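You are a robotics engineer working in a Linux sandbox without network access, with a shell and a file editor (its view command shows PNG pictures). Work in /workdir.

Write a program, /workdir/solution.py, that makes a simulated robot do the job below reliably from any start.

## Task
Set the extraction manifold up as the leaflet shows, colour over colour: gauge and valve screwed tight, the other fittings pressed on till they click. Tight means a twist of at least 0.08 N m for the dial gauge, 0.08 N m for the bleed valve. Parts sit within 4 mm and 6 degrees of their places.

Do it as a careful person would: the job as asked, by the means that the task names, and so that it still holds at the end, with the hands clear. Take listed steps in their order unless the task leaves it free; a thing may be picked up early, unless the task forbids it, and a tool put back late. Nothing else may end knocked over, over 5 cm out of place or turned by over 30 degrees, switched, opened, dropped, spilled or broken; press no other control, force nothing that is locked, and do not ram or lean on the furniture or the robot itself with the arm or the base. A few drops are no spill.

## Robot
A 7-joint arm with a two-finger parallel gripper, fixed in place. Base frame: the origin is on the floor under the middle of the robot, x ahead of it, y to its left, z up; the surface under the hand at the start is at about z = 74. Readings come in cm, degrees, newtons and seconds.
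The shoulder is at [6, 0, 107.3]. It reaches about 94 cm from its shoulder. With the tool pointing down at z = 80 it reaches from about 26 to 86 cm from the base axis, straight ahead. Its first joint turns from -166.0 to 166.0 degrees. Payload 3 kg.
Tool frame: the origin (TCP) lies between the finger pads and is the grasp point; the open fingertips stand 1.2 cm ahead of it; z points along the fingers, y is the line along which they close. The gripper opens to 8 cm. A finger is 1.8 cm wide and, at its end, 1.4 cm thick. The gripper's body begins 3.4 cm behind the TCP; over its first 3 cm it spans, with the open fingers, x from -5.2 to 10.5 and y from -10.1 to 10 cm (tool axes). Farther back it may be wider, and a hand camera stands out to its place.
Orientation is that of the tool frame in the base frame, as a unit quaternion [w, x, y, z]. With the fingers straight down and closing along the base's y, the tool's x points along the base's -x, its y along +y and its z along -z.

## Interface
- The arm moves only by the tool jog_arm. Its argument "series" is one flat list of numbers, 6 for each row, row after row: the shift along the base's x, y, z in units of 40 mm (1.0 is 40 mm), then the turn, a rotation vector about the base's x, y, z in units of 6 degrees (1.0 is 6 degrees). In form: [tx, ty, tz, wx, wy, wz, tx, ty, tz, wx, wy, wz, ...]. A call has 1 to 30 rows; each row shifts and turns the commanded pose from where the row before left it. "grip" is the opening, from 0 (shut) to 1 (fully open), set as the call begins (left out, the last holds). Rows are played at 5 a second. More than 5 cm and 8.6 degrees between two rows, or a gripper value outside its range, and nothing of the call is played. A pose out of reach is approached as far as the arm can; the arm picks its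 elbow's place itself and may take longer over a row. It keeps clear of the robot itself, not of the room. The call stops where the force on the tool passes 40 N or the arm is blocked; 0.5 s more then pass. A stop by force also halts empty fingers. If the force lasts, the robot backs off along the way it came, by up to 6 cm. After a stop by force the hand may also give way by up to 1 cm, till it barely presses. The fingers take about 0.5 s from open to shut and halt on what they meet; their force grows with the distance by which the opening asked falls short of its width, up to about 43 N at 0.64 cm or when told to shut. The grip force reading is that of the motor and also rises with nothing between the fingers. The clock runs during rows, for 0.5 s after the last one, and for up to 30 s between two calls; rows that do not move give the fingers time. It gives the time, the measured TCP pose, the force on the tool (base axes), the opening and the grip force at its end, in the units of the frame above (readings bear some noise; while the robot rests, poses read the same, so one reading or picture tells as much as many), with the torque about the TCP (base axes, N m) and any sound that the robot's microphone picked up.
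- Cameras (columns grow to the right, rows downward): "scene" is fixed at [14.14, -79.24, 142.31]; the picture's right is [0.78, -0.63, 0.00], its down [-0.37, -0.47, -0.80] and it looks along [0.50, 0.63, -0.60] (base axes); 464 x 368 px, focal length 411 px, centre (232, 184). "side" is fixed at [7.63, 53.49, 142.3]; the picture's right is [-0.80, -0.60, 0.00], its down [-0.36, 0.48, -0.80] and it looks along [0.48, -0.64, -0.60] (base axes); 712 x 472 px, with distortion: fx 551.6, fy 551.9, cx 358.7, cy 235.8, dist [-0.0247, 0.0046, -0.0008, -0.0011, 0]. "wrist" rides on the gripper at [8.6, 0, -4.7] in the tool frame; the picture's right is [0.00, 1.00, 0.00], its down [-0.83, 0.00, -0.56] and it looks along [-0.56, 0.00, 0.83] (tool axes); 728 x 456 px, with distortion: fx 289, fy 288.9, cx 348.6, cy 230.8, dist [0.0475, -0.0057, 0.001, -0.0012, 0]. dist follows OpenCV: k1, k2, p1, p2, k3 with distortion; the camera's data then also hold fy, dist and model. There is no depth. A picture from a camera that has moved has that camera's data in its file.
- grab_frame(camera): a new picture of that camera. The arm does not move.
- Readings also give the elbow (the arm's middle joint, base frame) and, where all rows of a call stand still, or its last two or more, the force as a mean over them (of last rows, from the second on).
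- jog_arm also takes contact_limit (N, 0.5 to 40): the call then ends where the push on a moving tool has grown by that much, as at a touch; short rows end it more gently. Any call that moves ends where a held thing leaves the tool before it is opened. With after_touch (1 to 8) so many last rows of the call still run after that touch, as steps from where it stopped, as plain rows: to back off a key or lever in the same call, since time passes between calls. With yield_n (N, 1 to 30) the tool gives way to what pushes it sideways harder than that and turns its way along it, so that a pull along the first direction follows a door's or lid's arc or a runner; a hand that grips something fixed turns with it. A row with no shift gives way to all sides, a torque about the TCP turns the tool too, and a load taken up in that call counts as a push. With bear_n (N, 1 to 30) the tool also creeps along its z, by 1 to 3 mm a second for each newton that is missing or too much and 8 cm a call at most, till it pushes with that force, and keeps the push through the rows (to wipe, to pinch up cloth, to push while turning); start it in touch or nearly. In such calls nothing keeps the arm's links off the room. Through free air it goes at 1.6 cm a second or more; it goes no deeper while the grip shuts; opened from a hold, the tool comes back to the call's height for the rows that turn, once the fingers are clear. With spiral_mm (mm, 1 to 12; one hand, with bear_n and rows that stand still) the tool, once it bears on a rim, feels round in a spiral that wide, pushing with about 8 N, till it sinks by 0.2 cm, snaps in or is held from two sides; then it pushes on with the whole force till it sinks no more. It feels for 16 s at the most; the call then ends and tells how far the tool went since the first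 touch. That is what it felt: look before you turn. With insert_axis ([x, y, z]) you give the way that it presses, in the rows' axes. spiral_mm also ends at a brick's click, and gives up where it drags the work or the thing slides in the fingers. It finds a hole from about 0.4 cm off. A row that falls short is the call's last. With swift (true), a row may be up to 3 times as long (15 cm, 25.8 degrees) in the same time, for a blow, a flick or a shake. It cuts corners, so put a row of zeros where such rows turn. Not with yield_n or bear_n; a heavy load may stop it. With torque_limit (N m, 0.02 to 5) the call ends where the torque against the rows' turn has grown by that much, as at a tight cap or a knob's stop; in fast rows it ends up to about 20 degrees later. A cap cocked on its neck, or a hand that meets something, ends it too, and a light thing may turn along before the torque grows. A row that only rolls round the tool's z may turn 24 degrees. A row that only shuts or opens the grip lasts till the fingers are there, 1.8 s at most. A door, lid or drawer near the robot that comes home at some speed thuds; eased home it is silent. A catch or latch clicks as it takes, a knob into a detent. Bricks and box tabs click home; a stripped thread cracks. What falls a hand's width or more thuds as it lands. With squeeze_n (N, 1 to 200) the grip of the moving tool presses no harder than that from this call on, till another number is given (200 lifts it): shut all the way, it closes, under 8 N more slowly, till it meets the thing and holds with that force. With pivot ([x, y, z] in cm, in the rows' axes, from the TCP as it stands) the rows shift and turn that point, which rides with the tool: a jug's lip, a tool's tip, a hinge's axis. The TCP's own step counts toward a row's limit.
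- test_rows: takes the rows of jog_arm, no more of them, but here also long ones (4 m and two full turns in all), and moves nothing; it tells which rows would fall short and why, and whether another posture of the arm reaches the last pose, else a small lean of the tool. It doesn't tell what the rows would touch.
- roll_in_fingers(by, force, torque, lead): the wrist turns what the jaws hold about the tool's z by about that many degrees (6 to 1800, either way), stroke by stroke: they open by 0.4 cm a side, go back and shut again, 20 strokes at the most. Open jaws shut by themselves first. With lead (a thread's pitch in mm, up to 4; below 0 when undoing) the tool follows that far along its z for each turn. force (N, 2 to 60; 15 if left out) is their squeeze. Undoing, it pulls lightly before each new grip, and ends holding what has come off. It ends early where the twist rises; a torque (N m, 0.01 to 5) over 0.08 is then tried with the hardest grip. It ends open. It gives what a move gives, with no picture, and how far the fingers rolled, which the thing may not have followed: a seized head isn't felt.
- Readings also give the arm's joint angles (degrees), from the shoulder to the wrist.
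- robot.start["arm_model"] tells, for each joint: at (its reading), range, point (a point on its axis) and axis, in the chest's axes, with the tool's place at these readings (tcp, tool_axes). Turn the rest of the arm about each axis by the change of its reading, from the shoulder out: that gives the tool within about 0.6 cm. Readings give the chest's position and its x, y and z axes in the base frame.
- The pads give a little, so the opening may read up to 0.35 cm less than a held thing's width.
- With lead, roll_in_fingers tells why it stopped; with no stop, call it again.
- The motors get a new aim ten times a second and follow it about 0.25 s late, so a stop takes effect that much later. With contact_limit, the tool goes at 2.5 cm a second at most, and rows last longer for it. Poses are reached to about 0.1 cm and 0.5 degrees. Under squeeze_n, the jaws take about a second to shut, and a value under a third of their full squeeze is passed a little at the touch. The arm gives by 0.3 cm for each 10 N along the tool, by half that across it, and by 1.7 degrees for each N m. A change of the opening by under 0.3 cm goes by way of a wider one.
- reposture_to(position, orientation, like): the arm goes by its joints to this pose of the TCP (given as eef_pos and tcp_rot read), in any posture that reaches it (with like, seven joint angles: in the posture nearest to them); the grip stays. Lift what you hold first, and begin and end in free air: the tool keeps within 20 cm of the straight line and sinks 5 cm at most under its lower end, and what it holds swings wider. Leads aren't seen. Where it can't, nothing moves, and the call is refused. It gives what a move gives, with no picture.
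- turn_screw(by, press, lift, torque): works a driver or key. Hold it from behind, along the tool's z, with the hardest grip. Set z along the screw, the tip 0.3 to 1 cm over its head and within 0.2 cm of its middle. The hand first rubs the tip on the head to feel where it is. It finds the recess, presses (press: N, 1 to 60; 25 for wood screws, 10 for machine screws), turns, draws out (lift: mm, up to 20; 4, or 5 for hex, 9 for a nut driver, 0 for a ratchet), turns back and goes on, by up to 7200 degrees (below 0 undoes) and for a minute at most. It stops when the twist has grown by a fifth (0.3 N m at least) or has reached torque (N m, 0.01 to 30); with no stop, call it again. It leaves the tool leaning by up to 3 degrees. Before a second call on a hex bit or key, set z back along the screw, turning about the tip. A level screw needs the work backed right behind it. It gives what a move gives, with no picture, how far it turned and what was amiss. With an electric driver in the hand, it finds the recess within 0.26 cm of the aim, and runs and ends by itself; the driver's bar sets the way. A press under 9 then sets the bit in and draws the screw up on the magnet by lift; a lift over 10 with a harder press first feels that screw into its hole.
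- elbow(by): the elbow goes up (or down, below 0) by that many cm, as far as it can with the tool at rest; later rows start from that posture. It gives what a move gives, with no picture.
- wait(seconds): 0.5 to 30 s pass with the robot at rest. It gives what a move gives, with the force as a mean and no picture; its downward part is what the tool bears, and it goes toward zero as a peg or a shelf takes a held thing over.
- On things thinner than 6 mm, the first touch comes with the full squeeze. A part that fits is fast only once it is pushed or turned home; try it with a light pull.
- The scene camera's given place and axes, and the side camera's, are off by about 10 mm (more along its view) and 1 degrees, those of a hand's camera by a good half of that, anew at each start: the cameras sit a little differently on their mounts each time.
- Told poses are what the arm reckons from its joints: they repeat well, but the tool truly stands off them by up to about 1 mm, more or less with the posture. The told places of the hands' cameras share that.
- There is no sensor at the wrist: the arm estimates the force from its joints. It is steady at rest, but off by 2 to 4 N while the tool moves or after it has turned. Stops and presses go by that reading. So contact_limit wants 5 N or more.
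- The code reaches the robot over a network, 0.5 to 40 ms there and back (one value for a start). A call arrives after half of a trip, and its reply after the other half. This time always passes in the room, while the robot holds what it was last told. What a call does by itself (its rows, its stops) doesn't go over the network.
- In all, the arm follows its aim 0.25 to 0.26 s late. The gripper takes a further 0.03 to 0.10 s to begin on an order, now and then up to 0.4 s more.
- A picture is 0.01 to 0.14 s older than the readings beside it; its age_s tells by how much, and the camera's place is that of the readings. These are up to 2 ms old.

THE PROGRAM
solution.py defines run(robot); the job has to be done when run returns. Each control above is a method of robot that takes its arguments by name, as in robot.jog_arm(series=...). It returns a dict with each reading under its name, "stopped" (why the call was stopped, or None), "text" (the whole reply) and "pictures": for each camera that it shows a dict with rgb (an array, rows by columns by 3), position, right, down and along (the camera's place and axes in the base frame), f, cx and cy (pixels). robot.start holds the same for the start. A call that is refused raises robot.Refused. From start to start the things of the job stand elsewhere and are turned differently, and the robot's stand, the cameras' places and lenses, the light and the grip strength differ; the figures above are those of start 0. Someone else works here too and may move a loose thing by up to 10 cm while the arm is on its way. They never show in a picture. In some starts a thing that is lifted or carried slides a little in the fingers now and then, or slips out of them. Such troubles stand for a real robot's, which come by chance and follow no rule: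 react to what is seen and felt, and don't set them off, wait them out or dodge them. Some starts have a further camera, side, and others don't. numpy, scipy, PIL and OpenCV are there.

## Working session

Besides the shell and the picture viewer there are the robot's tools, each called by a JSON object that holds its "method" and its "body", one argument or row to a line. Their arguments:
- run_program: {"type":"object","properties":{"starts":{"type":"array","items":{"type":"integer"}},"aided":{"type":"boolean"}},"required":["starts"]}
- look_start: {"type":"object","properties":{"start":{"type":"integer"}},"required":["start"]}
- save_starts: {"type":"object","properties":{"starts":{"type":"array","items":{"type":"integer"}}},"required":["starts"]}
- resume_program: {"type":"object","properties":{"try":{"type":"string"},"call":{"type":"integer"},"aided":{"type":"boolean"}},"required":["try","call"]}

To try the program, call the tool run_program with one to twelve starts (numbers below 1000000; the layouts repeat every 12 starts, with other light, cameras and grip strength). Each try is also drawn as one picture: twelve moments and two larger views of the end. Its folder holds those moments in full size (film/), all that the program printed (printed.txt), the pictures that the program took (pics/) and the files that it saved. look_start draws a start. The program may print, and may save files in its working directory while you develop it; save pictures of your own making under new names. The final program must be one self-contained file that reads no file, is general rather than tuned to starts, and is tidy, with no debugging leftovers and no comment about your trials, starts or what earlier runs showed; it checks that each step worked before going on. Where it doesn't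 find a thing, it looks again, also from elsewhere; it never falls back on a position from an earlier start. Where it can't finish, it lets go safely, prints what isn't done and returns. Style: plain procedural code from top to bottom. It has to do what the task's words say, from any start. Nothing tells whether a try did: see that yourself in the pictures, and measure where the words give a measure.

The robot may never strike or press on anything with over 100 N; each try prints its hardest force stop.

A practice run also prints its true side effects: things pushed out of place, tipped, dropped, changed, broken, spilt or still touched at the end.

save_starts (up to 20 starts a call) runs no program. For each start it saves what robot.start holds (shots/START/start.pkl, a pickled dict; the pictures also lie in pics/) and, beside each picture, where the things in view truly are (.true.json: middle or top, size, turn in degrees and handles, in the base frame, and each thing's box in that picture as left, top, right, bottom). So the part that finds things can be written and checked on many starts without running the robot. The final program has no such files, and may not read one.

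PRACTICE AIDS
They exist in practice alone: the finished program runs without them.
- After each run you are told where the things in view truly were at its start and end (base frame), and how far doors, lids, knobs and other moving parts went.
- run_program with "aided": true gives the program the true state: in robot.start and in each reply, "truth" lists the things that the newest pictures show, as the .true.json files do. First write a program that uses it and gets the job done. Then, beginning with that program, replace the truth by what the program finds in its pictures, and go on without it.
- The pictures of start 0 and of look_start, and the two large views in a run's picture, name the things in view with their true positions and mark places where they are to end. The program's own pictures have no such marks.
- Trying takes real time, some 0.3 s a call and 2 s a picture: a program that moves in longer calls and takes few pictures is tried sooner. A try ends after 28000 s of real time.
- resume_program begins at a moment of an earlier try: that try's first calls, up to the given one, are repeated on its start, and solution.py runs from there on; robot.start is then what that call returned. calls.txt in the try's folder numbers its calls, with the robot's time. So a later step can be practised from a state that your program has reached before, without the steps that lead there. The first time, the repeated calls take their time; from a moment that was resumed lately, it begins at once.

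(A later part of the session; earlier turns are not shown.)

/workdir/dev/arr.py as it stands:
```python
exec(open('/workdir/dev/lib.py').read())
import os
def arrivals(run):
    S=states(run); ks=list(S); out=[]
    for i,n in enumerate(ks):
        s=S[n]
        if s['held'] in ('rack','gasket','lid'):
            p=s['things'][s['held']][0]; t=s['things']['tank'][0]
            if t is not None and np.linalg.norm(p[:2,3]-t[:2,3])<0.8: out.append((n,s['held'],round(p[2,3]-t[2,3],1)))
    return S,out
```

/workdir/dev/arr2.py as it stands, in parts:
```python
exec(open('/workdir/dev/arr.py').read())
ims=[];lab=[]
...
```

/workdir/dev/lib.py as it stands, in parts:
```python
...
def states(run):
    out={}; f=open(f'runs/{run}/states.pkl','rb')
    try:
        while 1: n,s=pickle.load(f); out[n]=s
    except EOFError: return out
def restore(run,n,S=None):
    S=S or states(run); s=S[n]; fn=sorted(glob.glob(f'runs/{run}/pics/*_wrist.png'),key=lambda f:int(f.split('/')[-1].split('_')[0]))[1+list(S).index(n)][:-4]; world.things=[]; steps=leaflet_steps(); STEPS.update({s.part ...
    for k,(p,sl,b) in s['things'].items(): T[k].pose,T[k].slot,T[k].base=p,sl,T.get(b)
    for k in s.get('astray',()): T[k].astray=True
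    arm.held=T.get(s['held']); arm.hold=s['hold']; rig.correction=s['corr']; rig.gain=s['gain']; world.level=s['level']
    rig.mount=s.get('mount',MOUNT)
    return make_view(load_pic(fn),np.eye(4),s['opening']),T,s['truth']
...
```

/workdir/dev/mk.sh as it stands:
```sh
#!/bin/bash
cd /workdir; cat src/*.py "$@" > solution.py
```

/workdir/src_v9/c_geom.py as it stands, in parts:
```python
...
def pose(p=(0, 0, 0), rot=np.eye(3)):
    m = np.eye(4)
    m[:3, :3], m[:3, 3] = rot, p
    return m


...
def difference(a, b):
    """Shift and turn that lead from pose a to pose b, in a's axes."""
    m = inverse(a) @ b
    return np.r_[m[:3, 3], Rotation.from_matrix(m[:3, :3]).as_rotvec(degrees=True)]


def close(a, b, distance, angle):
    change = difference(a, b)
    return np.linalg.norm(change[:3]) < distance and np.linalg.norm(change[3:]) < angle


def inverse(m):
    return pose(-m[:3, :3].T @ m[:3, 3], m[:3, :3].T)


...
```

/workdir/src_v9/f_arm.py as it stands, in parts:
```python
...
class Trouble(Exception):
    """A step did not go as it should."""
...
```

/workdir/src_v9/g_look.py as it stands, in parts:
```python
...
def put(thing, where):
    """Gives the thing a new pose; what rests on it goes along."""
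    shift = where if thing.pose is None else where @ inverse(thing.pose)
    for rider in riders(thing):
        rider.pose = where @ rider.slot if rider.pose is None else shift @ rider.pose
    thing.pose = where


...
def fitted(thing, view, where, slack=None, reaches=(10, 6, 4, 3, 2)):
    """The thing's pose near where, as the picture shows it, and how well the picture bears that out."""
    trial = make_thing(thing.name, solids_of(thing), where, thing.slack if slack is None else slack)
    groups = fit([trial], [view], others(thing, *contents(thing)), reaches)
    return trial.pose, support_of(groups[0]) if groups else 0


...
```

```bash
cd /workdir && cat > dev/arr3.py <<'E'
exec(open('/workdir/dev/arr.py').read())
runs=sorted(r.split('/')[1] for r in glob.glob('runs/*/states.pkl'))
for run in runs:
    if run<'034': continue
    try: S,A=arrivals(run)
    except Exception as e: continue
    for n,held,h in A:
        if held!='gasket' or h<12: continue
        try: v,T,tr=restore(run,n,S)
        except Exception as e: print(run,e); continue
        th=T['rack']; p0=th.pose
        p,s=fitted(th,v,p0)
        out=[]
        for d in ((1,0),(0,1),(0,-1),(-1,0),(2,0),(-2,0),(3.2,0),(-3.2,0),(0,3),(5,0),(6.4,0)):
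            q=p0@pose((*d,0)); put(T['tank'],q@inverse(th.pose)@T['tank'].pose)
            pp,ss=fitted(th,v,q); out.append(f'{ss:.2f}'+('*' if close(pp,p0,0.3,2) else ' '))
        print(run,f'{s:.2f}',difference(p0,p).round(2)[[0,1,5]],*out)
E
time python3 dev/arr3.py
```

```text
034_start48 0.85 [-0.03  0.05 -0.21] 0.59* 0.53* 0.02  0.19  0.01  0.22  0.10  0.30  0.05  0.02  0.21 
034_start49 0.72 [-0.05  0.04  0.02] 0.48* 0.30  0.03  0.72* 0.18  0.41  0.31  0.08  0.04  0.10  0.08 
034_start50 0.84 [-0.04  0.04  0.02] 0.18  0.42  0.06  0.19  0.07  0.28  0.23  0.16  0.04  0.04  0.24 
034_start51 0.64 [-0.05  0.02  0.01] 0.11  0.08  0.05  0.17  0.11  0.14  0.37  0.08  0.04  0.04  0.31 
034_start52 0.94 [-0.06 -0.01  0.01] 0.55* 0.02  0.02  0.18  0.11  0.24  0.34  0.06  0.05  0.07  0.28 
034_start53 1.00 [-0.02 -0.02  0.03] 0.57* 0.58* 0.04  0.19  0.17  0.15  0.43  0.06  0.03  0.01  0.21 
034_start54 0.90 [-0.07  0.03 -0.05] 0.43  0.23  0.05  0.24  0.01  0.11  0.21  0.24  0.10  0.01  0.09 
034_start55 0.98 [-0.04 -0.01 -0.07] 0.11  0.31  0.04  0.27  0.03  0.11  0.08  0.38  0.06  0.07  0.09 
034_start56 0.97 [-0.02 -0.01  0.06] 0.51* 0.04  0.08  0.23  0.12  0.09  0.24  0.11  0.07  0.02  0.10 
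034_start57 0.90 [-0.01 -0.    0.04] 0.11  0.53* 0.02  0.18  0.11  0.16  0.25  0.17  0.05  0.02  0.22 
034_start58 1.00 [ 0.03  0.02 -0.01] 0.42  0.63* 0.03  0.16  0.01  0.24  0.06  0.22  0.06  0.01  0.17 
034_start59 1.00 [-0.03 -0.01 -0.11] 0.38  0.60* 0.03  0.28  0.33  0.18  0.06  0.26  0.03  0.01  0.28 
036_start63 0.82 [-0.03  0.05 -0.02] 0.49* 0.34  0.02  0.13  0.14  0.17  0.26  0.07  0.04  0.07  0.22 
036_start66 0.74 [-0.05  0.01 -0.08] 0.16  0.07  0.11  0.07  0.13  0.35  0.32  0.04  0.02  0.05  0.13 
049_start2004 0.91 [-0.04  0.   -0.29] 0.09  0.05  0.06  0.21  0.02  0.16  0.22  0.31  0.04  0.03  0.22 
049_start2005 1.00 [-0.03  0.05 -0.23] 0.55* 0.06  0.01  0.16  0.09  0.15  0.41  0.06  0.03  0.05  0.41 
049_start2006 0.86 [-0.08  0.01  0.25] 0.47  0.08  0.04  0.35  0.01  0.26  0.06  0.33  0.03  0.05  0.13 
049_start2007 0.86 [-0.03  0.04 -0.19] 0.62* 0.59* 0.05  0.15  0.02  0.23  0.24  0.13  0.10  0.03  0.11 
049_start2008 0.96 [-0.03  0.01 -0.07] 0.50* 0.03  0.05  0.12  0.02  0.23  0.06  0.18  0.01  0.02  0.02 
049_start2009 1.00 [-0.02 -0.01 -0.06] 0.75* 0.72* 0.25* 0.16  0.07  0.47  0.31  0.09  0.01  0.03  0.16 
049_start2010 0.76 [-0.04 -0.01  0.01] 0.14  0.04  0.05  0.70* 0.34  0.15  0.23  0.07  0.03  0.01  0.03 
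049_start2011 1.00 [-0.06  0.01  0.08] 0.03  0.71* 0.05  0.56* 0.03  0.12  0.13  0.52  0.02  0.05  0.12 
049_start2012 0.97 [-0.03  0.05 -0.17] 0.71* 0.30  0.03  0.27  0.03  0.14  0.25  0.26  0.03  0.03  0.14 
049_start2013 0.83 [-0.04  0.   -0.09] 0.62* 0.09  0.58* 0.14  0.12  0.29  0.22  0.13  0.01  0.03  0.19 
049_start2014 0.85 [-0.02  0.04 -0.2 ] 0.59* 0.12  0.03  0.19  0.07  0.24  0.41  0.07  0.04  0.02  0.22 
049_start2015 1.00 [-0.    0.04 -0.06] 0.62* 0.04  0.09  0.19  0.17  0.24  0.20  0.20  0.02  0.05  0.20 
053_start2005 0.68 [-0.1   0.02 -0.12] 0.12  0.39* 0.03  0.69* 0.05  0.24  0.41  0.07  0.02  0.01  0.34 
053_start2008 1.00 [-0.01 -0.03 -0.01] 0.30  0.04  0.02  0.19  0.01  0.19  0.20  0.20  0.01  0.01  0.01 
054_start2005 0.96 [-0.06  0.06 -0.27] 0.12  0.08  0.05  0.14  0.13  0.15  0.42  0.08  0.01  0.02  0.33 
054_start2008 1.00 [-0.01  0.03 -0.02] 0.25  0.03  0.02  0.21  0.02  0.21  0.21  0.19  0.01  0.01  0.03 
057_start12 0.94 [-0.04  0.04 -0.08] 0.94* 0.06  0.07  0.94* 0.01  0.09  0.54  0.47  0.03  0.02  0.48 
057_start13 0.95 [-0.01  0.04 -0.07] 0.95* 0.14  0.14  0.95* 0.04  0.69  0.58  0.68  0.04  0.02  0.48 
057_start14 0.91 [-0.05 -0.01 -0.09] 0.88* 0.17  0.12  0.91* 0.02  0.19  0.58  0.43  0.05  0.02  0.46 
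057_start15 0.95 [ 0.    0.01 -0.02] 0.95* 0.09  0.15  0.95* 0.66  0.08  0.66  0.50  0.06  0.01  0.55 
057_start16 0.96 [-0.06  0.03  0.03] 0.96* 0.07  0.15  0.96* 0.01  0.10  0.55  0.68  0.04  0.53  0.54 
057_start17 0.95 [-0.06 -0.01 -0.08] 0.95* 0.10  0.11  0.95* 0.55  0.50  0.55  0.51  0.03  0.00  0.45 
057_start20 0.94 [-0.05  0.09 -0.06] 0.16  0.07  0.23  0.94* 0.03  0.65  0.25  0.65  0.05  0.01  0.37 
059_start19 0.90 [0.01 0.06 0.02] 0.32  0.04  0.06  0.09  0.06  0.14  0.10  0.16  0.06  0.02  0.10 
059_start3000 0.77 [ 0.02  0.08 -0.09] 0.61* 0.18  0.04  0.12  0.11  0.13  0.38  0.07  0.03  0.05  0.13 
059_start3001 0.97 [-0.06  0.06 -0.1 ] 0.75* 0.75* 0.10  0.17  0.18  0.28  0.41  0.09  0.01  0.03  0.38 
059_start3002 0.65 [-0.06  0.    0.06] 0.49* 0.02  0.07  0.10  0.08  0.15  0.37  0.07  0.03  0.02  0.17 
059_start3003 0.89 [-0.05  0.03  0.05] 0.32  0.03  0.03  0.14  0.30  0.15  0.09  0.22  0.01  0.01  0.14 
059_start3004 0.89 [-0.06  0.01  0.1 ] 0.55* 0.03  0.05  0.23  0.01  0.17  0.18  0.22  0.01  0.01  0.11 
059_start3005 0.97 [-0.04  0.02 -0.14] 0.46  0.55* 0.01  0.22  0.01  0.27  0.04  0.29  0.03  0.00  0.14 
059_start3006 0.62 [-0.14  0.06 -0.05] 0.52* 0.55* 0.03  0.17  0.15  0.40  0.31  0.04  0.01  0.03  0.03 
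059_start3008 1.00 [-0.06  0.03 -0.05] 0.52  0.09  0.03  0.31  0.40  0.18  0.23  0.26  0.02  0.01  0.07 
059_start3009 0.88 [0.01 0.03 0.01] 0.42  0.04  0.02  0.21  0.36  0.17  0.24  0.14  0.01  0.01  0.07 
059_start3010 0.96 [-0.04  0.02 -0.09] 0.66* 0.65* 0.02  0.10  0.38  0.12  0.23  0.16  0.03  0.01  0.21 
059_start3011 1.00 [-0.02  0.02 -0.2 ] 0.38  0.15* 0.15  0.17  0.02  0.15  0.06  0.28  0.10  0.01  0.20 
062_start5004 0.95 [-0.05  0.01  0.01] 0.95* 0.11  0.14  0.95* 0.61  0.75  0.61  0.75  0.03  0.01  0.41 
062_start5005 0.95 [-0.03 -0.   -0.05] 0.14  0.11  0.17  0.95* 0.01  0.76  0.25  0.76  0.05  0.02  0.35 
062_start5006 0.99 [-0.07  0.01  0.01] 0.18  0.10  0.21  0.99* 0.07  0.05  0.59  0.72  0.06  0.00  0.37 
062_start5007 0.95 [-0.01  0.02 -0.04] 0.95* 0.09  0.14  0.95* 0.07  0.06  0.66  0.51  0.06  0.01  0.51 
062_start5008 0.88 [-0.07  0.01 -0.12] 0.88* 0.25  0.16  0.88* 0.02  0.05  0.60  0.58  0.02  0.04  0.40 
062_start5009 0.95 [-0.02 -0.04  0.16] 0.95* 0.14  0.11  0.95* 0.03  0.46  0.57  0.46  0.03  0.06  0.49 
062_start5010 0.93 [-0.06  0.04 -0.04] 0.93* 0.10  0.15  0.93* 0.00  0.04  0.53  0.63  0.05  0.45  0.45 
062_start5013 0.84 [-0.04  0.01  0.02] 0.84* 0.08  0.08  0.84* 0.05  0.09  0.70  0.45  0.04  0.00  0.51 
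067_start5014 0.94 [ 0.01  0.03 -0.  ] 0.94* 0.11  0.13  0.94* 0.59  0.76  0.59  0.76  0.04  0.01  0.41 
067_start5015 0.96 [-0.03  0.04 -0.07] 0.20  0.10  0.17  0.96* 0.00  0.03  0.56  0.78  0.05  0.00  0.33 
067_start5016 0.94 [-0.02  0.02 -0.06] 0.94* 0.06  0.10  0.94* 0.01  0.74  0.56  0.74  0.04  0.01  0.42 
067_start5017 0.96 [-0.05 -0.   -0.05] 0.96* 0.09  0.14  0.96* 0.01  0.03  0.51  0.53  0.06  0.00  0.48 
067_start5018 0.96 [-0.04  0.01 -0.11] 0.96* 0.04  0.06  0.96* 0.56  0.03  0.56  0.67  0.04  0.00  0.44 
067_start5019 0.93 [-0.07 -0.01  0.07] 0.93* 0.07  0.21  0.93* 0.48  0.05  0.48  0.67  0.05  0.00  0.46 
real	1m57.123s
user	1m53.835s
sys	0m0.335s
```

```bash
cd /workdir && for k in 157 159 162 164 166 172 178; do python3 -c "
import json;d=json.load(open('runs/069_start7011/pics/${k}_wrist.json'));print($k,d['position'],d['along'])"; done; cat > dev/stop_after_lid.py <<'E'


_mount_all=mount
def mount(step):
    if step.part.name=='gauge': raise Trouble('dev stop')
    return _mount_all(step)
E
dev/mk.sh dev/log.py dev/stop_after_lid.py
```

```text
157 [37.24, -0.32, 93.89] [0.044, 0.5587, -0.8281]
159 [37.32, -0.37, 85.04] [0.043, 0.5599, -0.8274]
162 [31.48, 6.02, 108.72] [0.566, -0.0008, -0.8245]
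164 [30.02, -5.23, 94.56] [0.0827, 0.5532, -0.8289]
166 [30.19, -5.17, 92.33] [0.0818, 0.5544, -0.8283]
172 [29.89, -5.23, 83.39] [0.0491, 0.5633, -0.8249]
178 [53.8, -21.02, 92.96] [0.0344, 0.562, -0.8265]
```

{"method": "run_program", "body": {
  "starts": [7011],
  "aided": true
}}

```text
start 7011: the program ran to its end; ended at 283 s after 179 calls; force stops 0; side effects: none; picture: runs/070_start7011/film.png
truly, at the start (base frame, cm): manifold tank middle [59.6, -10.2, 79.7], turned -94.0 degrees; collection rack middle [68.4, 15.3, 78.9], turned -88.0 degrees; tank gasket middle [43.1, 10.3, 74.5], turned -94.0 degrees; manifold lid middle [67.9, -38.8, 77.0], turned -114.0 degrees; red banded tube middle [86.0, 16.8, 78.9], turned -71.0 degrees; yellow banded tube middle [83.1, 25.1, 78.9], turned -71.0 degrees; green banded tube middle [87.5, 12.7, 78.9], turned -71.0 degrees; blue banded tube middle [84.5, 21.0, 78.9], turned -71.0 degrees; dial gauge middle [52.6, -28.2, 77.1], turned -102.0 degrees; bleed valve middle [50.9, -35.8, 76.9], turned -102.0 degrees; hose nipple middle [50.0, -40.1, 77.4], turned -102.0 degrees; port stopper middle [43.8, -43.3, 76.5], turned -102.0 degrees; port stopper middle [49.0, -44.4, 76.5], turned -102.0 degrees; red stopcock middle [46.2, -30.3, 77.2], turned -102.0 degrees; yellow stopcock middle [44.3, -38.9, 77.2], turned -102.0 degrees; green stopcock middle [47.1, -26.0, 77.2], turned -102.0 degrees
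truly, at the end (base frame, cm): manifold tank middle [59.6, -10.2, 79.7], turned -94.0 degrees; collection rack middle [59.8, -10.1, 79.9], turned -94.0 degrees; tank gasket middle [59.7, -10.2, 85.3], turned -94.0 degrees; manifold lid middle [59.6, -10.1, 86.3], turned -94.0 degrees; red banded tube middle [58.1, -5.3, 79.7], turned -108.0 degrees; yellow banded tube middle [57.9, -8.5, 79.7], turned -95.0 degrees; green banded tube middle [57.7, -11.5, 79.7], turned -95.0 degrees; blue banded tube middle [57.4, -14.7, 79.7], turned -93.0 degrees; dial gauge middle [52.6, -28.2, 77.1], turned -102.0 degrees; bleed valve middle [50.9, -35.8, 76.9], turned -102.0 degrees; hose nipple middle [50.0, -40.1, 77.4], turned -102.0 degrees; port stopper middle [43.8, -43.3, 76.5], turned -102.0 degrees; port stopper middle [49.0, -44.4, 76.5], turned -102.0 degrees; red stopcock middle [46.2, -30.3, 77.2], turned -102.0 degrees; yellow stopcock middle [44.3, -38.9, 77.2], turned -102.0 degrees; green stopcock middle [47.1, -26.0, 77.2], turned -102.0 degrees
Stopped: dev stop. Not done: gauge, valve, nipple, left stopper, right stopper, red stopcock, yellow stopcock, green stopcock, blue stopcock, red cartridge, yellow cartridge, green cartridge, blue cartridge.
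```

```bash
cd /workdir && cp dev/solution_068.py solution.py; sed -n '/mount gasket/,$p' runs/070_start7011/log.txt | cut -c1-220; sed -n '/^12[0-9] /,$p' runs/070_start7011/joints.txt | head -40; sed -n 120,160p runs/070_start7011/calls.txt | tr '\n' ';'
```

```text
[125|200] mount gasket
[128|205]    stays fit rack 1.00 d [ 0.09 -0.04 -0.    0.04 -0.01 -0.2 ] err [ 0.07 -0.03  0.1 ] yaw -0.2 tilt 0.4/0
[130|207]    stays fit gasket 1.00 d [-0.09  0.08  0.03 -0.02  0.    0.06] err [-0.04  0.05  0.07] yaw -0.2 tilt 0.0/0
[132|212]    stays fit gasket 1.00 d [-0.07 -0.02  0.03  0.    0.01  0.07] err [-0.11  0.03  0.09] yaw -0.2 tilt 0.0/0
[137|218]    g fit gasket 0.65 d [ 0.07  0.03  0.05  0.23  0.1  -0.28] err [-0.08  0.06  0.01] yaw -0.3 tilt 0.0/0
[137|218]    picked w 1.22  heading 74 slant 0 lean 0 room 0.62 [0.  0.3]
[141|223]    g fit gasket 0.70 d [ 0.03 -0.02 -0.54  0.19 -3.79  0.34] err [-0.01 -0.    0.15] yaw 0.3 tilt 3.6/4
[141|223]  * hold [ 0.  -0.  -0.5  0.2 -3.8  0.3] err [-0.01 -0.    0.15] yaw 0.3 tilt 3.6/4
[148|234]   hooked [-0.1   0.01  0.04 -0.05  0.11 -0.  ]
[150|237]    TRUTH gasket [59.6, -10.2, 86.5] -94.0 -> [59.7, -10.2, 85.3] -94.0 0
[150|237]    in_place fit gasket 0.74 d [-0.06  0.01  0.06  0.58 -0.65 -0.36] err [-0.01 -0.02  0.18] yaw -0.4 tilt 0.9/0
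[150|237]    in_place err [ 0.06 -0.03  0.12] yaw -0.0 tilt 0.0/0
[150|237] mount lid
[152|241]    stays fit gasket 0.82 d [ 0.04  0.01  0.   -0.05  0.03  0.25] err [ 0.03 -0.02  0.19] yaw -0.1 tilt 0.8/0
[154|244]    stays fit lid 0.88 d [-0.01 -0.01  0.01  0.01 -0.03 -0.02] err [ 0.03 -0.07  0.04] yaw -0.2 tilt 0.2/0
[156|247]    stays fit lid 0.83 d [ 0.   -0.02  0.02 -0.01 -0.04  0.  ] err [ 0.03 -0.09  0.06] yaw -0.2 tilt 0.3/0
[161|253]    g fit lid 0.60 d [ 0.05  0.07  0.06 -0.05 -0.19  0.1 ] err [0.07 0.02 0.1 ] yaw -0.2 tilt 0.2/0
[161|253]    hold [ 0.   0.1  0.1 -0.1 -0.2  0.1] err [0.07 0.02 0.1 ] yaw -0.2 tilt 0.2/0
[161|253]    picked w 1.01  heading 95 slant 0 lean 0 room 4.17 [0.  0.3]
[165|259]    g fit lid 0.59 d [ 0.   -0.    0.   -0.    0.01  0.01] err [ 0.05 -0.01  0.09] yaw -0.3 tilt 0.1/0
[176|277]   hooked [-0.05 -0.07  0.08 -0.06 -0.02  0.25]
[178|280]    TRUTH lid [59.7, -10.2, 90.1] -94.0 -> [59.6, -10.1, 86.3] -94.0 0
[178|280]    in_place fit lid 0.95 d [-0.06 -0.11  0.01 -0.34  0.    0.23] err [0.09 0.02 0.04] yaw 0.1 tilt 0.3/0
[178|280]    in_place err [0.15 0.11 0.04] yaw -0.1 tilt 0.0/0
[179|283] end cpu 40.720639335
121 jog_arm 57.9 -8.31 88.31 4 | 14.8 13.0 -22.8 137.1 12.8 24.4 -14.2 | 20.81 0.61 136.38 
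122 jog_arm 57.9 -8.37 84.0 4 | 13.8 19.5 -20.5 136.3 20.8 19.4 -20.2 | 24.0 1.39 134.5 
123 jog_arm 57.9 -8.37 84.01 4 | 13.8 19.5 -20.5 136.3 20.8 19.4 -20.2 | 24.0 1.39 134.5 
124 jog_arm 57.93 -8.33 88.48 4 | 17.1 13.0 -25.0 137.0 13.7 24.8 -14.8 | 20.81 0.89 136.4 
126 jog_arm 57.93 -8.34 89.28 4 | 17.4 11.8 -25.5 137.0 12.4 25.8 -13.9 | 20.2 0.7 136.71 
127 jog_arm 54.64 -9.92 99.04 96 | 11.0 -2.9 -22.4 134.6 -1.8 48.1 -96.3 | 12.48 -1.89 139.2 
129 jog_arm 37.88 8.13 89.23 74 | 19.9 -16.8 -6.6 168.7 -4.4 28.2 -68.7 | 5.11 -1.29 139.91 
131 jog_arm 37.95 8.22 80.31 74 | 21.2 5.2 -5.7 167.3 3.4 7.7 -73.9 | 16.59 3.22 137.98 
133 jog_arm 37.86 8.28 79.37 74 | 20.3 7.6 -4.3 167.0 5.1 5.6 -75.1 | 17.8 3.71 137.51 
134 jog_arm 37.9 8.31 75.83 74 | 16.8 16.9 0.7 164.6 11.0 -1.3 -79.6 | 22.3 5.0 135.08 
135 jog_arm 37.89 8.31 75.83 74 | 16.8 16.9 0.7 164.6 11.0 -1.3 -79.6 | 22.3 5.0 135.08 
136 jog_arm 37.89 8.28 78.85 74 | 22.0 9.1 -5.0 166.5 8.8 4.7 -77.7 | 18.41 4.2 137.2 
138 jog_arm 37.86 8.27 83.83 74 | 25.4 -4.0 -11.8 168.5 -3.4 15.6 -69.1 | 12.01 1.0 139.38 
139 jog_arm 54.51 -12.35 89.83 99 | 12.7 9.1 -26.5 137.1 6.6 34.9 -104.7 | 18.79 -0.9 137.29 
140 jog_arm 54.47 -12.31 88.42 99 | 12.0 11.1 -25.5 137.1 8.6 33.6 -106.6 | 19.9 -0.7 136.91 
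142 jog_arm 53.96 -12.82 88.5 99 | 8.2 9.9 -23.2 138.8 18.4 31.6 -116.2 | 19.19 -1.4 137.1 
143 jog_arm 53.99 -12.82 87.48 99 | 7.7 11.4 -22.5 138.7 20.2 30.3 -117.6 | 20.01 -1.29 136.81 
144 jog_arm 54.53 -12.36 87.38 99 | 8.0 12.1 -22.1 137.8 19.9 30.8 -116.7 | 20.4 -1.09 136.59 
145 jog_arm 54.65 -12.25 87.32 98 | 9.3 13.2 -23.3 135.8 15.7 34.4 -112.5 | 20.9 -0.89 136.3 
146 jog_arm 54.52 -12.32 87.06 99 | 9.1 13.4 -23.1 136.2 16.0 33.6 -112.8 | 20.99 -0.88 136.29 
147 jog_arm 54.53 -12.31 86.93 99 | 9.1 13.5 -23.1 136.2 16.1 33.5 -112.9 | 21.09 -0.91 136.3 
148 jog_arm 54.54 -12.27 91.44 99 | 10.0 7.2 -24.7 135.8 10.3 39.2 -108.5 | 17.8 -1.41 137.69 
149 jog_arm 54.59 -12.44 96.64 8 | 13.1 0.4 -27.5 135.1 0.3 44.4 -10.2 | 14.21 -2.01 138.8 
151 jog_arm 54.75 -9.8 99.0 96 | 14.3 -2.8 -25.6 134.5 -1.6 48.0 -95.7 | 12.58 -2.0 139.21 
153 jog_arm 68.7 -39.11 89.75 95 | -11.1 49.3 -29.6 76.1 25.4 61.1 -110.0 | 33.29 -9.51 122.51 
155 jog_arm 68.71 -39.05 83.83 95 | -12.5 54.1 -27.2 76.2 26.5 56.0 -110.5 | 34.4 -10.09 119.92 
157 jog_arm 68.72 -39.06 82.89 95 | -12.7 54.9 -26.8 76.0 26.7 55.3 -110.6 | 34.49 -10.32 119.41 
158 jog_arm 68.67 -39.02 79.37 95 | -13.8 58.3 -25.3 75.0 27.2 52.6 -110.7 | 35.11 -10.7 117.6 
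159 jog_arm 68.67 -39.02 79.37 95 | -13.8 58.3 -25.2 75.1 27.2 52.5 -110.8 | 35.11 -10.7 117.6 
160 jog_arm 68.79 -39.01 82.36 95 | -12.3 55.7 -27.4 75.7 27.7 55.1 -111.0 | 34.7 -10.08 118.98 
162 jog_arm 68.76 -38.99 87.34 95 | -11.7 51.0 -28.4 76.4 25.6 58.9 -110.1 | 33.7 -9.69 121.49 
163 jog_arm 60.6 -10.15 93.91 95 | 16.7 12.8 -27.7 124.7 8.8 44.5 -102.4 | 20.59 0.41 136.48 
164 jog_arm 60.61 -10.2 92.46 95 | 18.8 14.6 -29.7 125.5 11.0 42.2 -103.9 | 21.43 0.91 136.09 
166 jog_arm 60.0 -10.18 95.19 95 | 17.9 7.4 -29.1 132.1 14.9 33.9 -108.3 | 17.9 -0.4 137.7 
167 jog_arm 60.05 -10.16 92.99 95 | 17.0 10.2 -27.8 132.4 18.2 31.3 -110.8 | 19.31 0.1 137.09 
168 jog_arm 60.1 -10.16 91.42 95 | 16.2 12.3 -26.7 132.4 20.6 29.5 -112.6 | 20.38 0.29 136.6 
169 jog_arm 60.05 -10.58 91.45 95 | 15.8 12.3 -26.7 132.3 20.8 29.7 -113.2 | 20.39 0.19 136.58 
170 jog_arm 60.12 -10.23 90.87 95 | 18.2 13.0 -28.1 133.3 16.0 26.7 -108.3 | 20.72 0.7 136.51 
171 jog_arm 59.58 -10.08 90.97 96 | 18.4 12.0 -28.2 134.7 15.4 25.8 -108.2 | 20.19 0.61 136.7 
172 jog_arm 60.41 -10.21 90.28 96 | 17.9 16.8 -28.6 126.3 12.8 39.4 -105.6 | 22.5 1.19 135.39 
120 193.8 s grab_frame;121 195.1 s jog_arm;122 198.0 s jog_arm;123 198.9 s jog_arm;124 200.2 s jog_arm;125 200.2 s grab_frame;126 201.2 s jog_arm;127 204.6 s jog_arm;128 204.6 s grab_frame;129 207.0 s jog_arm;130 207.0 s grab_frame;131 211.5 s jog_arm;132 211.5 s grab_frame;133 212.8 s jog_arm;134 215.5 s jog_arm;135 216.6 s jog_arm;136 217.7 s jog_arm;137 217.7 s grab_frame;138 219.0 s jog_arm;139 221.7 s jog_arm;140 223.0 s jog_arm;141 223.0 s grab_frame;142 224.2 s jog_arm;143 226.1 s jog_arm;144 227.8 s jog_arm;145 228.8 s jog_arm;146 231.5 s jog_arm;147 232.6 s jog_arm;148 233.9 s jog_arm;149 237.2 s jog_arm;150 237.2 s grab_frame;151 240.8 s jog_arm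;152 240.8 s grab_frame;153 243.8 s jog_arm;154 243.9 s grab_frame;155 247.2 s jog_arm;156 247.2 s grab_frame;157 248.4 s jog_arm;158 251.2 s jog_arm;159 252.3 s jog_arm;160 253.4 s jog_arm;
```

```bash
cd /workdir && cat > solution.py <<'E'
def run(robot):
    s=robot.start
    print(s.get('text','')[:1500])
    print(s.get('stopped'))
    r=robot.grab_frame(camera='scene')
    for t in r.get('truth',[]):
        if 'tank' in t['name']: print(t['name'],t['centre'],t['yaw'])
E
```

```text
(no output)
```

{"method": "resume_program", "body": {
  "try": "069_start7011",
  "call": 145,
  "aided": true
}}

```text
start 7011: the program ran to its end; ended at 239 s after 1 calls; force stops 0; side effects: spe gasket is still touched; picture: runs/071_start7011/film.png
truly, at the start (base frame, cm): manifold tank middle [59.6, -10.2, 79.7], turned -94.0 degrees; collection rack middle [68.4, 15.3, 78.9], turned -88.0 degrees; tank gasket middle [43.1, 10.3, 74.5], turned -94.0 degrees; manifold lid middle [67.9, -38.8, 77.0], turned -114.0 degrees; red banded tube middle [86.0, 16.8, 78.9], turned -71.0 degrees; yellow banded tube middle [83.1, 25.1, 78.9], turned -71.0 degrees; green banded tube middle [87.5, 12.7, 78.9], turned -71.0 degrees; blue banded tube middle [84.5, 21.0, 78.9], turned -71.0 degrees; dial gauge middle [52.6, -28.2, 77.1], turned -102.0 degrees; bleed valve middle [50.9, -35.8, 76.9], turned -102.0 degrees; hose nipple middle [50.0, -40.1, 77.4], turned -102.0 degrees; port stopper middle [43.8, -43.3, 76.5], turned -102.0 degrees; port stopper middle [49.0, -44.4, 76.5], turned -102.0 degrees; red stopcock middle [46.2, -30.3, 77.2], turned -102.0 degrees; yellow stopcock middle [44.3, -38.9, 77.2], turned -102.0 degrees; green stopcock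 middle [47.1, -26.0, 77.2], turned -102.0 degrees
truly, at the end (base frame, cm): manifold tank middle [59.6, -10.2, 79.7], turned -94.0 degrees; collection rack middle [59.7, -10.1, 79.9], turned -94.0 degrees; tank gasket middle [36.2, 5.4, 81.6], turned -96.0 degrees; manifold lid middle [67.9, -38.8, 77.0], turned -114.0 degrees; red banded tube middle [58.1, -5.3, 79.7], turned -112.0 degrees; yellow banded tube middle [57.8, -8.5, 79.7], turned -94.0 degrees; green banded tube middle [57.7, -11.5, 79.7], turned -96.0 degrees; blue banded tube middle [57.4, -14.7, 79.7], turned -112.0 degrees; dial gauge middle [52.6, -28.2, 77.1], turned -102.0 degrees; bleed valve middle [50.9, -35.8, 76.9], turned -102.0 degrees; hose nipple middle [50.0, -40.1, 77.4], turned -102.0 degrees; port stopper middle [43.8, -43.3, 76.5], turned -102.0 degrees; port stopper middle [49.0, -44.4, 76.5], turned -102.0 degrees; red stopcock middle [46.2, -30.3, 77.2], turned -102.0 degrees; yellow stopcock middle [44.3, -38.9, 77.2], turned -102.0 degrees; green stopcock middle [47.1, -26.0, 77.2], turned -102.0 degrees
time: 238.9
eef_pos: [31.03, 3.38, 82.83]
tcp_rot: [-0.004, -0.672, 0.741, 0.002]
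contact_force: [-1.4, 0.7, -2.3]
moment: [-0.12, -0.09, 0.07]
grip_width: 1.22
grasp_force: 27.0
joint angles: [-51.0, -63.5, 93.7, 173.7, 90.0, 63.5, -128.1]
elbow: [-5.49, 27.31, 120.89]
out of reach, approached as far as the arm can: row 1 (row 1: joint 4 at its end (1 is at the shoulder); short by 3.2 cm and 0.0 degrees)
joints allow a turn about the tool's z of: [240.0, -80.0]
chest position: [0.0, -0.01, 107.28]
chest axes: [[1.0, 0.0, -0.0001], [0.0, 1.0, 0.0001], [0.0001, -0.0001, 1.0]]
None
manifold tank [59.6, -10.2, 79.7] -94.0
tank gasket [36.2, 5.4, 81.6] -96.0
```

```bash
cd /workdir && cp dev/solution_068.py solution.py; ls dev; python3 - <<'E'
import glob,numpy as np
for f in sorted(glob.glob('runs/*/joints.txt')):
    rows=[]
    for l in open(f):
        p=l.split()
        try: rows.append([float(p[0]),*map(float,p[2:6]),*map(float,p[7:14]),'SHORT' in l])
        except: pass
    if not rows: continue
    a=np.array(rows,float); r=np.hypot(a[:,1],a[:,2]); w=np.c_[a[:,1]*(1-8.8/r)-6,a[:,2]*(1-8.8/r),a[:,3]+20.7-107.3]; d=np.linalg.norm(w,axis=1)
    i=d.argmin()
    print(f.split('/')[1],'d',d[i].round(1),'at',a[i,1:5],'j',a[i,[7,8,9]],'maxj4',a[:,8].max(),'short',int(a[:,-1].sum()))
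E
python3 - <<'E'
import glob,json,numpy as np
out={}
for f in glob.glob('/workdir/shots/*/pics/*scene.true.json'):
    s=int(f.split('/')[3]); T=json.load(open(f)); T=T if isinstance(T,list) else T.get('things',T)
    for t in T:
        if 'gasket' in t['name']: out.setdefault(s%12,(t['centre'],t['yaw']))
for k in sorted(out): print(k,out[k])
E
```

```text
T0.pkl
a1.py
arr.py
arr2.py
arr3.py
ba0.py
base.py
chk.py
cocks.pkl
cocks2.pkl
e1.py
e2.py
e3.py
e4.py
e5.py
e6.py
e7.py
embed.py
ends.py
endw.py
ev.py
ev.sh
exp_head.py
fit0.py
fit1.py
gap.sh
gapcases.py
goon.py
hovers.pkl
ident.pkl
inject.py
jt.sh
lib.py
log.py
mk.sh
mos.py
names.py
p1.py
p10.py
p11.py
p12.py
p13.py
p14.py
p15.py
p16.py
p17.py
p18.py
p2.py
p3.py
p4.py
p5.py
p6.py
p7.py
p8.py
p9.py
pics.py
resume.py
seeviews.py
seq.py
show.sh
solution_035.py
solution_060.py
solution_068.py
state.py
stop_after_lid.py
sub.py
t1.py
t10.py
t20.py
t21.py
t22.py
t23.py
t24.py
t25.py
t26.py
t27.py
t28.py
t30.py
t31.py
t32.py
t33.py
t34.py
t35.py
t36.py
t37.py
t38.py
t39.py
t40.py
t41.py
t42.py
t43.py
t44.py
t50.py
t51.py
t52.py
t53.py
t54.py
t55.py
t56.py
t57.py
t58.py
t59.py
t60.py
t61.py
t62.py
t63.py
t64.py
t65.py
t66.py
t67.py
t70.py
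t71.py
t72.py
t73.py
t74.py
t75.py
t76.py
t_search.py
t_survey.py
tri.py
tri2.py
tv.py
x.py
x_big.py
x_plan062.py
xgap.py
zoom.py
053_start2005 d 24.3 at [37.83  8.36 89.17 66.  ] j [  3.2 168.7   2.5] maxj4 168.8 short 14
053_start2008 d 31.0 at [ 39.95   6.   104.05  -9.  ] j [ -6.6 156.5  -4.4] maxj4 156.5 short 3
054_start2005 d 27.5 at [36.99 18.6  89.15 53.  ] j [-32.8 162.6 -13.9] maxj4 162.6 short 0
054_start2008 d 31.0 at [ 39.98   5.96 103.96  -8.  ] j [-20.6 156.3 -14.1] maxj4 156.6 short 0
055_start2008 d 31.1 at [ 39.99   5.97 104.02  -8.  ] j [ -1.7 156.7  -1. ] maxj4 160.7 short 2
056_start18 d 31.0 at [ 39.86   6.02 104.07  -9.  ] j [-17.9 156.7 -12.3] maxj4 156.7 short 0
057_start12 d 31.1 at [ 40.03   5.99 104.02  -9.  ] j [ -2.6 156.5  -1.7] maxj4 156.5 short 0
057_start13 d 30.9 at [42.19 16.06 89.   58.  ] j [  9.3 157.    1.9] maxj4 157.0 short 2
057_start14 d 31.1 at [ 40.03   5.99 104.01  -9.  ] j [ -7.8 156.6  -5.5] maxj4 156.6 short 0
057_start15 d 24.4 at [37.92  8.31 83.78 73.  ] j [-41.2 168.3 -11.5] maxj4 168.3 short 0
057_start16 d 31.1 at [ 40.03   6.03 103.98  -9.  ] j [ 12.5 156.4   8.3] maxj4 156.4 short 0
057_start17 d 27.4 at [39.66 13.   89.08 78.  ] j [ 36.  162.9  15.8] maxj4 162.9 short 0
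057_start19 d 31.0 at [ 40.     5.91 103.97  -8.  ] j [  2.  156.8   1.3] maxj4 156.8 short 0
057_start20 d 31.0 at [ 40.04   5.95 103.89  -9.  ] j [ 13.3 156.4   8.9] maxj4 156.4 short 0
059_start19 d 31.0 at [ 39.96   5.97 103.95  -8.  ] j [  1.8 156.8   1.3] maxj4 156.8 short 0
059_start3000 d 31.1 at [ 40.02   6.   104.03  -9.  ] j [  7.5 156.6   5. ] maxj4 156.6 short 0
059_start3001 d 31.0 at [42.29 15.97 83.82 58.  ] j [ 15.  156.8  -3.9] maxj4 156.8 short 0
059_start3002 d 31.0 at [ 39.97   6.01 103.96  -9.  ] j [ -4.2 156.7  -2.9] maxj4 156.7 short 0
059_start3003 d 24.3 at [37.86  8.21 89.24 73.  ] j [-22.9 168.4 -14.6] maxj4 168.5 short 0
059_start3004 d 31.0 at [ 40.     5.93 103.98  -9.  ] j [  7.9 156.7   5.6] maxj4 156.7 short 0
059_start3005 d 27.2 at [39.47 12.85 89.12 78.  ] j [ -5.8 163.7  -2.7] maxj4 163.7 short 0
059_start3006 d 31.1 at [ 40.04   6.04 103.97  -9.  ] j [ 29.2 155.9  20.9] maxj4 155.9 short 0
059_start3008 d 31.0 at [ 40.     5.96 103.91  -8.  ] j [-11.  156.7  -7.3] maxj4 156.7 short 0
059_start3009 d 31.0 at [ 39.96   5.88 103.95  -8.  ] j [ 28.9 156.   20.5] maxj4 156.0 short 0
059_start3010 d 27.3 at [ 37.73 -17.21  86.33 -43.  ] j [ -4.9 166.1 -18.4] maxj4 166.1 short 0
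059_start3011 d 31.1 at [ 40.01   6.03 103.97  -9.  ] j [  6.8 156.6   4.5] maxj4 156.6 short 0
062_start5004 d 31.1 at [ 40.     6.08 104.    -9.  ] j [ 36.2 155.4  26.6] maxj4 155.4 short 0
062_start5005 d 30.8 at [42.07 16.09 83.93 57.  ] j [ -0.4 157.1   0.3] maxj4 157.1 short 0
062_start5006 d 31.0 at [ 40.01   5.93 103.91  -8.  ] j [  7.  156.6   4.7] maxj4 165.4 short 0
062_start5007 d 24.2 at [37.77  8.18 83.84 73.  ] j [-39.8 168.6 -12.6] maxj4 168.6 short 1
062_start5008 d 31.0 at [ 39.95   6.   104.02  -9.  ] j [ -2.3 156.6  -1.5] maxj4 158.4 short 1
062_start5009 d 27.4 at [39.6  12.97 89.18 78.  ] j [-41.9 162.8 -20. ] maxj4 162.8 short 0
062_start5010 d 30.9 at [ 39.92   5.95 103.92  -9.  ] j [ -5.7 156.8  -3.9] maxj4 156.8 short 0
062_start5013 d 31.1 at [ 40.02   5.97 104.01  -9.  ] j [  2.  156.6   1.5] maxj4 156.6 short 0
063_start5009 d 41.2 at [54.48 -9.78 93.15 81.  ] j [ -3.7 137.5   0. ] maxj4 137.5 short 0
064_start5009 d 42.2 at [ 48.09  -6.07 112.01   7.  ] j [ -1.2 135.5  -0.5] maxj4 135.5 short 0
065_start5009 d 32.7 at [ 41.38  16.    99.59 -21.  ] j [ 23.3 140.2  11.9] maxj4 155.4 short 0
066_start5010 d 27.7 at [ 40.99 -10.    88.68  14.  ] j [-10.9 152.3  -6. ] maxj4 167.1 short 0
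067_start5014 d 27.4 at [ 37.78 -17.21  86.17 -43.  ] j [ 28.2 166.6  -6.5] maxj4 166.6 short 0
067_start5015 d 31.0 at [ 39.93   6.1  103.95  -9.  ] j [  6.6 156.6   4.2] maxj4 156.7 short 0
067_start5016 d 25.8 at [ 40.35   2.11  83.22 -93.  ] j [ 15.2 164.2  34.4] maxj4 164.2 short 0
067_start5017 d 30.9 at [42.2  15.89 83.77 58.  ] j [ -3.8 156.9   1.2] maxj4 156.9 short 0
067_start5018 d 31.0 at [ 39.98   6.12 103.89  -9.  ] j [ 1.000e-01  1.567e+02 -1.000e-01] maxj4 156.7 short 0
067_start5019 d 24.3 at [37.87  8.2  89.19 73.  ] j [-34.2 168.1 -22.1] maxj4 168.3 short 0
070_start7011 d 24.3 at [37.88  8.13 89.23 74.  ] j [ -6.6 168.7  -4.4] maxj4 168.7 short 0
0 ([56.4, 15.0, 74.5], -99.0)
1 ([47.6, 17.5, 74.5], -102.0)
2 ([55.1, 19.0, 74.5], -102.0)
3 ([43.1, 10.4, 74.5], -94.0)
4 ([52.9, 16.8, 74.5], -73.0)
5 ([44.4, 15.9, 74.5], -84.0)
6 ([50.4, 18.9, 74.5], -90.0)
7 ([56.7, 14.4, 74.5], -92.0)
8 ([55.0, 18.2, 74.5], -85.0)
9 ([55.3, 15.7, 74.5], -88.0)
10 ([53.9, 15.4, 74.5], -92.0)
11 ([57.6, 15.9, 74.5], -86.0)
```

```bash
cd /workdir && for f in runs/0[2-7]*/log.txt; do awk -v f=$f '/ mount /{m=$0; p=0} /picked/{p=1} /TRUTH (gasket|lid|rack) /{ if(!p) print f, "|", m, "|", $0}' $f; done | grep -v "_start50[01]" | cut -c1-200 | head -40; cat dev/resume.py; cat dev/embed.py; cat dev/state.py; cat dev/goon.py
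```

```text
runs/021_start5/log.txt | [488|903] mount blue cartridge | [490|908]    TRUTH lid [33.4, -33.9, 94.5] -158.0 -> [28.0, -43.7, 79.7] -134.0 117
runs/022_start14/log.txt | [22|42] mount rack | [34|61]    TRUTH rack [69.1, 14.9, 81.9] -90.0 -> [72.1, 14.5, 78.9] -87.0 0
runs/022_start19/log.txt | [22|45] mount rack | [24|53]    TRUTH rack [69.5, 16.3, 78.9] -82.0 -> [70.7, 22.1, 78.9] -82.0 0
runs/022_start22/log.txt | [20|42] mount rack | [22|50]    TRUTH rack [69.9, 13.5, 78.9] -91.0 -> [70.5, 19.1, 78.9] -91.0 0
runs/022_start22/log.txt | [20|42] mount rack | [24|52]    TRUTH rack [70.5, 19.1, 78.9] -91.0 -> [71.0, 23.5, 78.9] -91.0 0
runs/025_start28/log.txt | [22|45] mount rack | [24|52]    TRUTH rack [68.5, 17.8, 78.9] -93.0 -> [68.1, 9.1, 78.9] -93.0 0
runs/027_start23/log.txt | [48|98] mount gasket | [54|109]    TRUTH gasket [57.6, 15.9, 74.5] -86.0 -> [65.2, 15.9, 74.5] -86.0 0
runs/033_start13/log.txt | [22|41] mount rack | [26|52]    TRUTH rack [69.3, 13.5, 78.9] -90.0 -> [70.8, 18.8, 78.9] -90.0 0
runs/059_start3011/log.txt | [22|41] mount rack | [26|50]    TRUTH rack [71.7, 16.7, 78.9] -94.0 -> [70.6, 22.1, 78.9] -94.0 0


def resume_state(robot):
    """restores the program's world as it was at look n of a run"""
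    s=_STATE; n=_N; arm.robot=_Proxy(robot); steps=leaflet_steps(); T={t.name:t for t in world.things}
    for k,(p,sl,b) in s['things'].items(): T[k].pose,T[k].slot,T[k].base=p,sl,T.get(b)
    rig.correction=s['corr']; rig.mount=s.get('mount',MOUNT); rig.gain=s['gain']; world.level=s['level']; _S.n=n
    for k in s.get('astray',()): T[k].astray=True
    arm.held=T.get(s['held']); arm.hold=s['hold']
    note(arm.robot.wait(seconds=0.5)); arm.aim=arm.pose; arm.width=arm.opening
    return {st.part.name:st for st in steps},T
def tru(name):
    look(); t=_S.truth.get(name,[{}])[0]; return t.get('centre'),t.get('yaw'),t.get('tilt')
def rest_force():
    r=arm.robot.wait(seconds=0.5); return np.array(r['contact_force']),np.array(r['moment'])
import pickle,base64,zlib,sys
run,n=sys.argv[1],int(sys.argv[2])
f=open(f'/workdir/runs/{run}/states.pkl','rb'); S={}
try:
    while 1: k,s=pickle.load(f); S[k]=s
except EOFError: pass
s=S[n]; s.pop('truth'); open('/workdir/dev/state.py','w').write("\nimport base64,zlib\n_N=%d\n_STATE=_pk.loads(zlib.decompress(base64.b64decode(%r)))\n"%(n,base64.b64encode(zlib.compress(pickle.dumps(s)))))

import base64,zlib
_N=287
_STATE=_pk.loads(zlib.decompress(base64.b64decode(b'eJzd2nlUU1caAHD2HRVEcauAIBOsssheHG9AAdl3RK1iSEIChCQkIYKKcEQWNYiYp7gV6oZQLdixdQVvUEbcKwJ2FI1Fj9qxYXVBVGBuCE7PePoCg0R6vH9Ali/3ffmd79287yYZatunzFDqH2kYQaDBo8cxaVxMeluVEUfBBBOZyYnsVOtoMotDtU5MZvDiSBwOKRUT6EVzqGQWk8vjJJN5mBATqPdHYgJNJkUWIsT8lLKwBcoxWA4WihH8lP3U/NSyMbqmQJ3CS2VTpS9SiXXBNubKnlcVKM/DAgMDffvQ6P/jp8TDYjYuyEj3qbma6CsGVzt43fNtJaDgcoHG5F3JIBJYn8WC/Im6vKLxS20lsFK4EWaiuAs6Y3V0T80Fp53GE3b5WIrcHQ2mzIqJgZMMsl9HYVxoUZJ0/mFfG/j90EJ+zs/hRCW5ox1gKA26Bl1b+n7ouv/7bsaj/N7HyZ/nj/lGOk6an0CDRuImUHkIW6DGIZETMHkZN26zMG35UgyO7F6qku6CRM8uq44QJsBnPaZdxQx/4oVkgaXARQJfUE5dbkBx6/Yqm+UdJMPC9lsNpbmWIsbUnbPv+rrDMpZvgdkVNvASvpvYikRpzYZc1XOhxKFk/JcXVeORmAnIkz5dXqoMd/60ZrIY1K4wbl1tJQHiN7cOXDSMA3rYbN9Z0f7EML/TCRusJHD8ovz9EMXlVXlFOOfRQZ09tafc2FL0fIrwvhotDGwODLeuvMeGfQzCeQmiTDpjSGi0iyAOJdW/OiV9DlKcIy/Lq+F/62oliQGhyCpJb5YE1Kwt30BUMoEJ9mud6hf7Ew/sc5+PHodd+tXvpHHRwYkXPdPcAP2eU6Ub1VLEPv7V+eIHbsDeud3R9tkk+ChI7XofUtSJGnPizZrPoyADpac2T7q0yst0xS799hch28HJtOonZr1I4FeVui1kLvgi4q12fZw/sVr3UpdLbxvUuJC3ehKKW/ST723T0EUg3hysv+a8UBR5OD7ceKIn4Ddq+1dwuLDZwqXlKZL0MHRtDE77fCTVuej0psilzE+e6pgysxYEZLCqOlPagLHQoWzLJQOgCnao5u0LJx4q8ixHj8NF9noB0riidOeK1fo2sG/f1uMLKXOJdxpWjtEYbwtdzY1v/K7dfe6r8n+0SYvyAZvd8O/Uz4dSk0ElxT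LQZ4+8ZE/6G5ckVuQB5zxXlUJzCbh8y9DNhS8G3t9F5+wvCifqR1tXmPe1wR/avR41mmwCVVn2Wg12a8FRQkZrfqOdyKBui6Aq9vm5jWEv32mtEsOjPgWaSywkoM30TJYk6/PB1OJQKaa85BjqsEqz4OlavQmhEbil6ZMSsyyhzBa3NHk/mnK9vlWc5u5d0qFM/HC+97fs+4cqzvHbgez5R4OoDuS3GHHq0DhUKnP4oFhVh5FyFj7o5t6DwjlHCLig2rq7axwUCBrbP6Z8OlDtGEYydfie+QZaalYm+J4BSZ0S0OOA6yleftgsSvEFKvpknrqpVAaDtWr4ogI34dt5EvxPo+D49euMQlxxRX00rW/GKb5CP52oOo2UTJNvOc+s7mku6hhPnu3oa/ARgyX1AeJdBW7QW31tWm6TH/Hlm829LB8xnFzsHTIPxVlqTy7rnpEJ+4oLH7q264oIavdyM/Zx4Uv9L0+4czNgdli2x0FkWbapNcOgVnEX7TILE1xLWfWqD2L5fGiWqlJLPonBl2/Z4LIu1RZ13Z3p4SbRqDu3nFHxs+FiFjg2ze10+YpA4pKbFo5KyDDDcqFE2sX/YvHKcPrK9XA9DGa+LbUSlT+72WH3OBMKVKxCH5/yB0Vp6fP2IstM9W1zJ1ePXgM04pYazDg2myEfs7QpjE9DSGnHjCy+RpigaYxTdh0JHtcNeX5jUxCR0Mg3R8iQlJNpHIDiXMlOV2bTabDVVKdps7OdKMH/TCIxOgqKeh6/DboYDyLM+as7EWZsS5v2OAUWpgzLgPjhfArD1GNQY3mmXB6LzaZy5JLmRI/NikVk7S2EqiBEJlnTlHlqZhgQvXbf+VDgQ+yyu7cy3FcM59umUJeguCdezX3ehQlQaUf+klVzjUTC5ytmtKR7QK2kkp6xtxnQqS3sqJSUFfo60v2yoknNBiMV4R33+jXpeDF0Un1OHI0+NNPc/AvUF2jd/HWur/E6VKbz4j33pM6OAr7ehbUhkQHECbEbRRRkWdhOc3uD4hiFHgdPe3FhR82J6bUEe5FnzDc6fr9woSpB3LmKEgiO11LXPUGmW2F6+NZLo26Kc/xhmOpJr+alomQWOQEL/IhTSzRIzh88P7ycpQ3I2IELkv9mLS/pPQO7Dd7rZLsNMQO7DUrGs8zqpvkR9fVluw3qNbLdhmknZLsN1l3dws4kL5FqqWy34beB3YYDM2W7DXOEic4b6hR9mTfoejUiqHQfpDpG1od8FCpht3PGgW5ffNS9FqWJPwBc1IRrGnrdNxWNaib6cD6Foer39yIfZXrS4w7R2AC/UNfELS4Tz1+Ia7qg5Nv6CAUWKt58ijOVrlhkEofHiaMMchWN15F0LdMhiSPxO5In39/Pq2m1xO1I/HKiDjmNfs+Ma/p/dyTjBpbUj2PtrDAN1ugIw2V9c2lMvK4JfutsepeqsnT0W+eRYx0rW1M/TrX9zhHvKefwVXuri94+4Ljgqm7KlBxLGP32eeRUx/Qvqh+H+jJre1SnOf4K0FLccyxxhw0u6k+2D8IWjf425IihJgs0SNz+r26WY/QOkkCNTmVQsED0n8WQ/x1E5fKGzh4kkk9nGsws2VepnpHzz0PPIkEzpZZk5LgLaH5tZG+JHh84Inx/7ObVRuXezXehxkB8moVDsI+3duXAfNCTPeHqqq2aQxIWqJFZHPkNQeFhm4IulGb9OOvsaVds4PIj9XqpM2mghv+9Equ2GjZqu2ZuZ9qAH8Wur3pR3HXNVZMeHgwCk71n/Jax5QZMWfRK59VMGmQ7Tq2YVRwE/849UPIKxYWttmmfH9w8JGiBeiIrmSn/W4gbKvdCDne4Q8vsxVal/GdQ1c7T7lxPM3yoMpUSO92MiGV/cUhagBMdmoOO8j3gnq1aU/+laQ6jOCHKy7+jgV7Gsf33L1nBiLNNBOnr7ExvZ6J5wCujnc+3bTfEKZgPOWmkOOafpKmK7owTqMQ6/PGbCLrRn/0iQi+xOhXsnM4FkqAU2ZSaLDaVGcekYd5EU9mxBOoMKp/KwOhqAg0umcQgcTChbHoX+dMv0Jr2jb1maEoowkBRydb/AS6WMNU=')))

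_NAME='red stopcock'
_C=np.array([40.,-27.2,74.7])
_mount=mount
def mount(step):
    try: _mount(step)
    except Trouble as e:
        print('SKIP',step.part.name)
        if step.big: raise
        if arm.held: arm.held=None; set_fingers(4)
        step.part.pose=pose((0,300,0)); step.part.base=None
_sb=search_bench
def search_bench(thing):
    if thing.name not in ('lid','rack','gasket','tank','tray','stand'): raise Trouble('lost')
    return _sb(thing)
```

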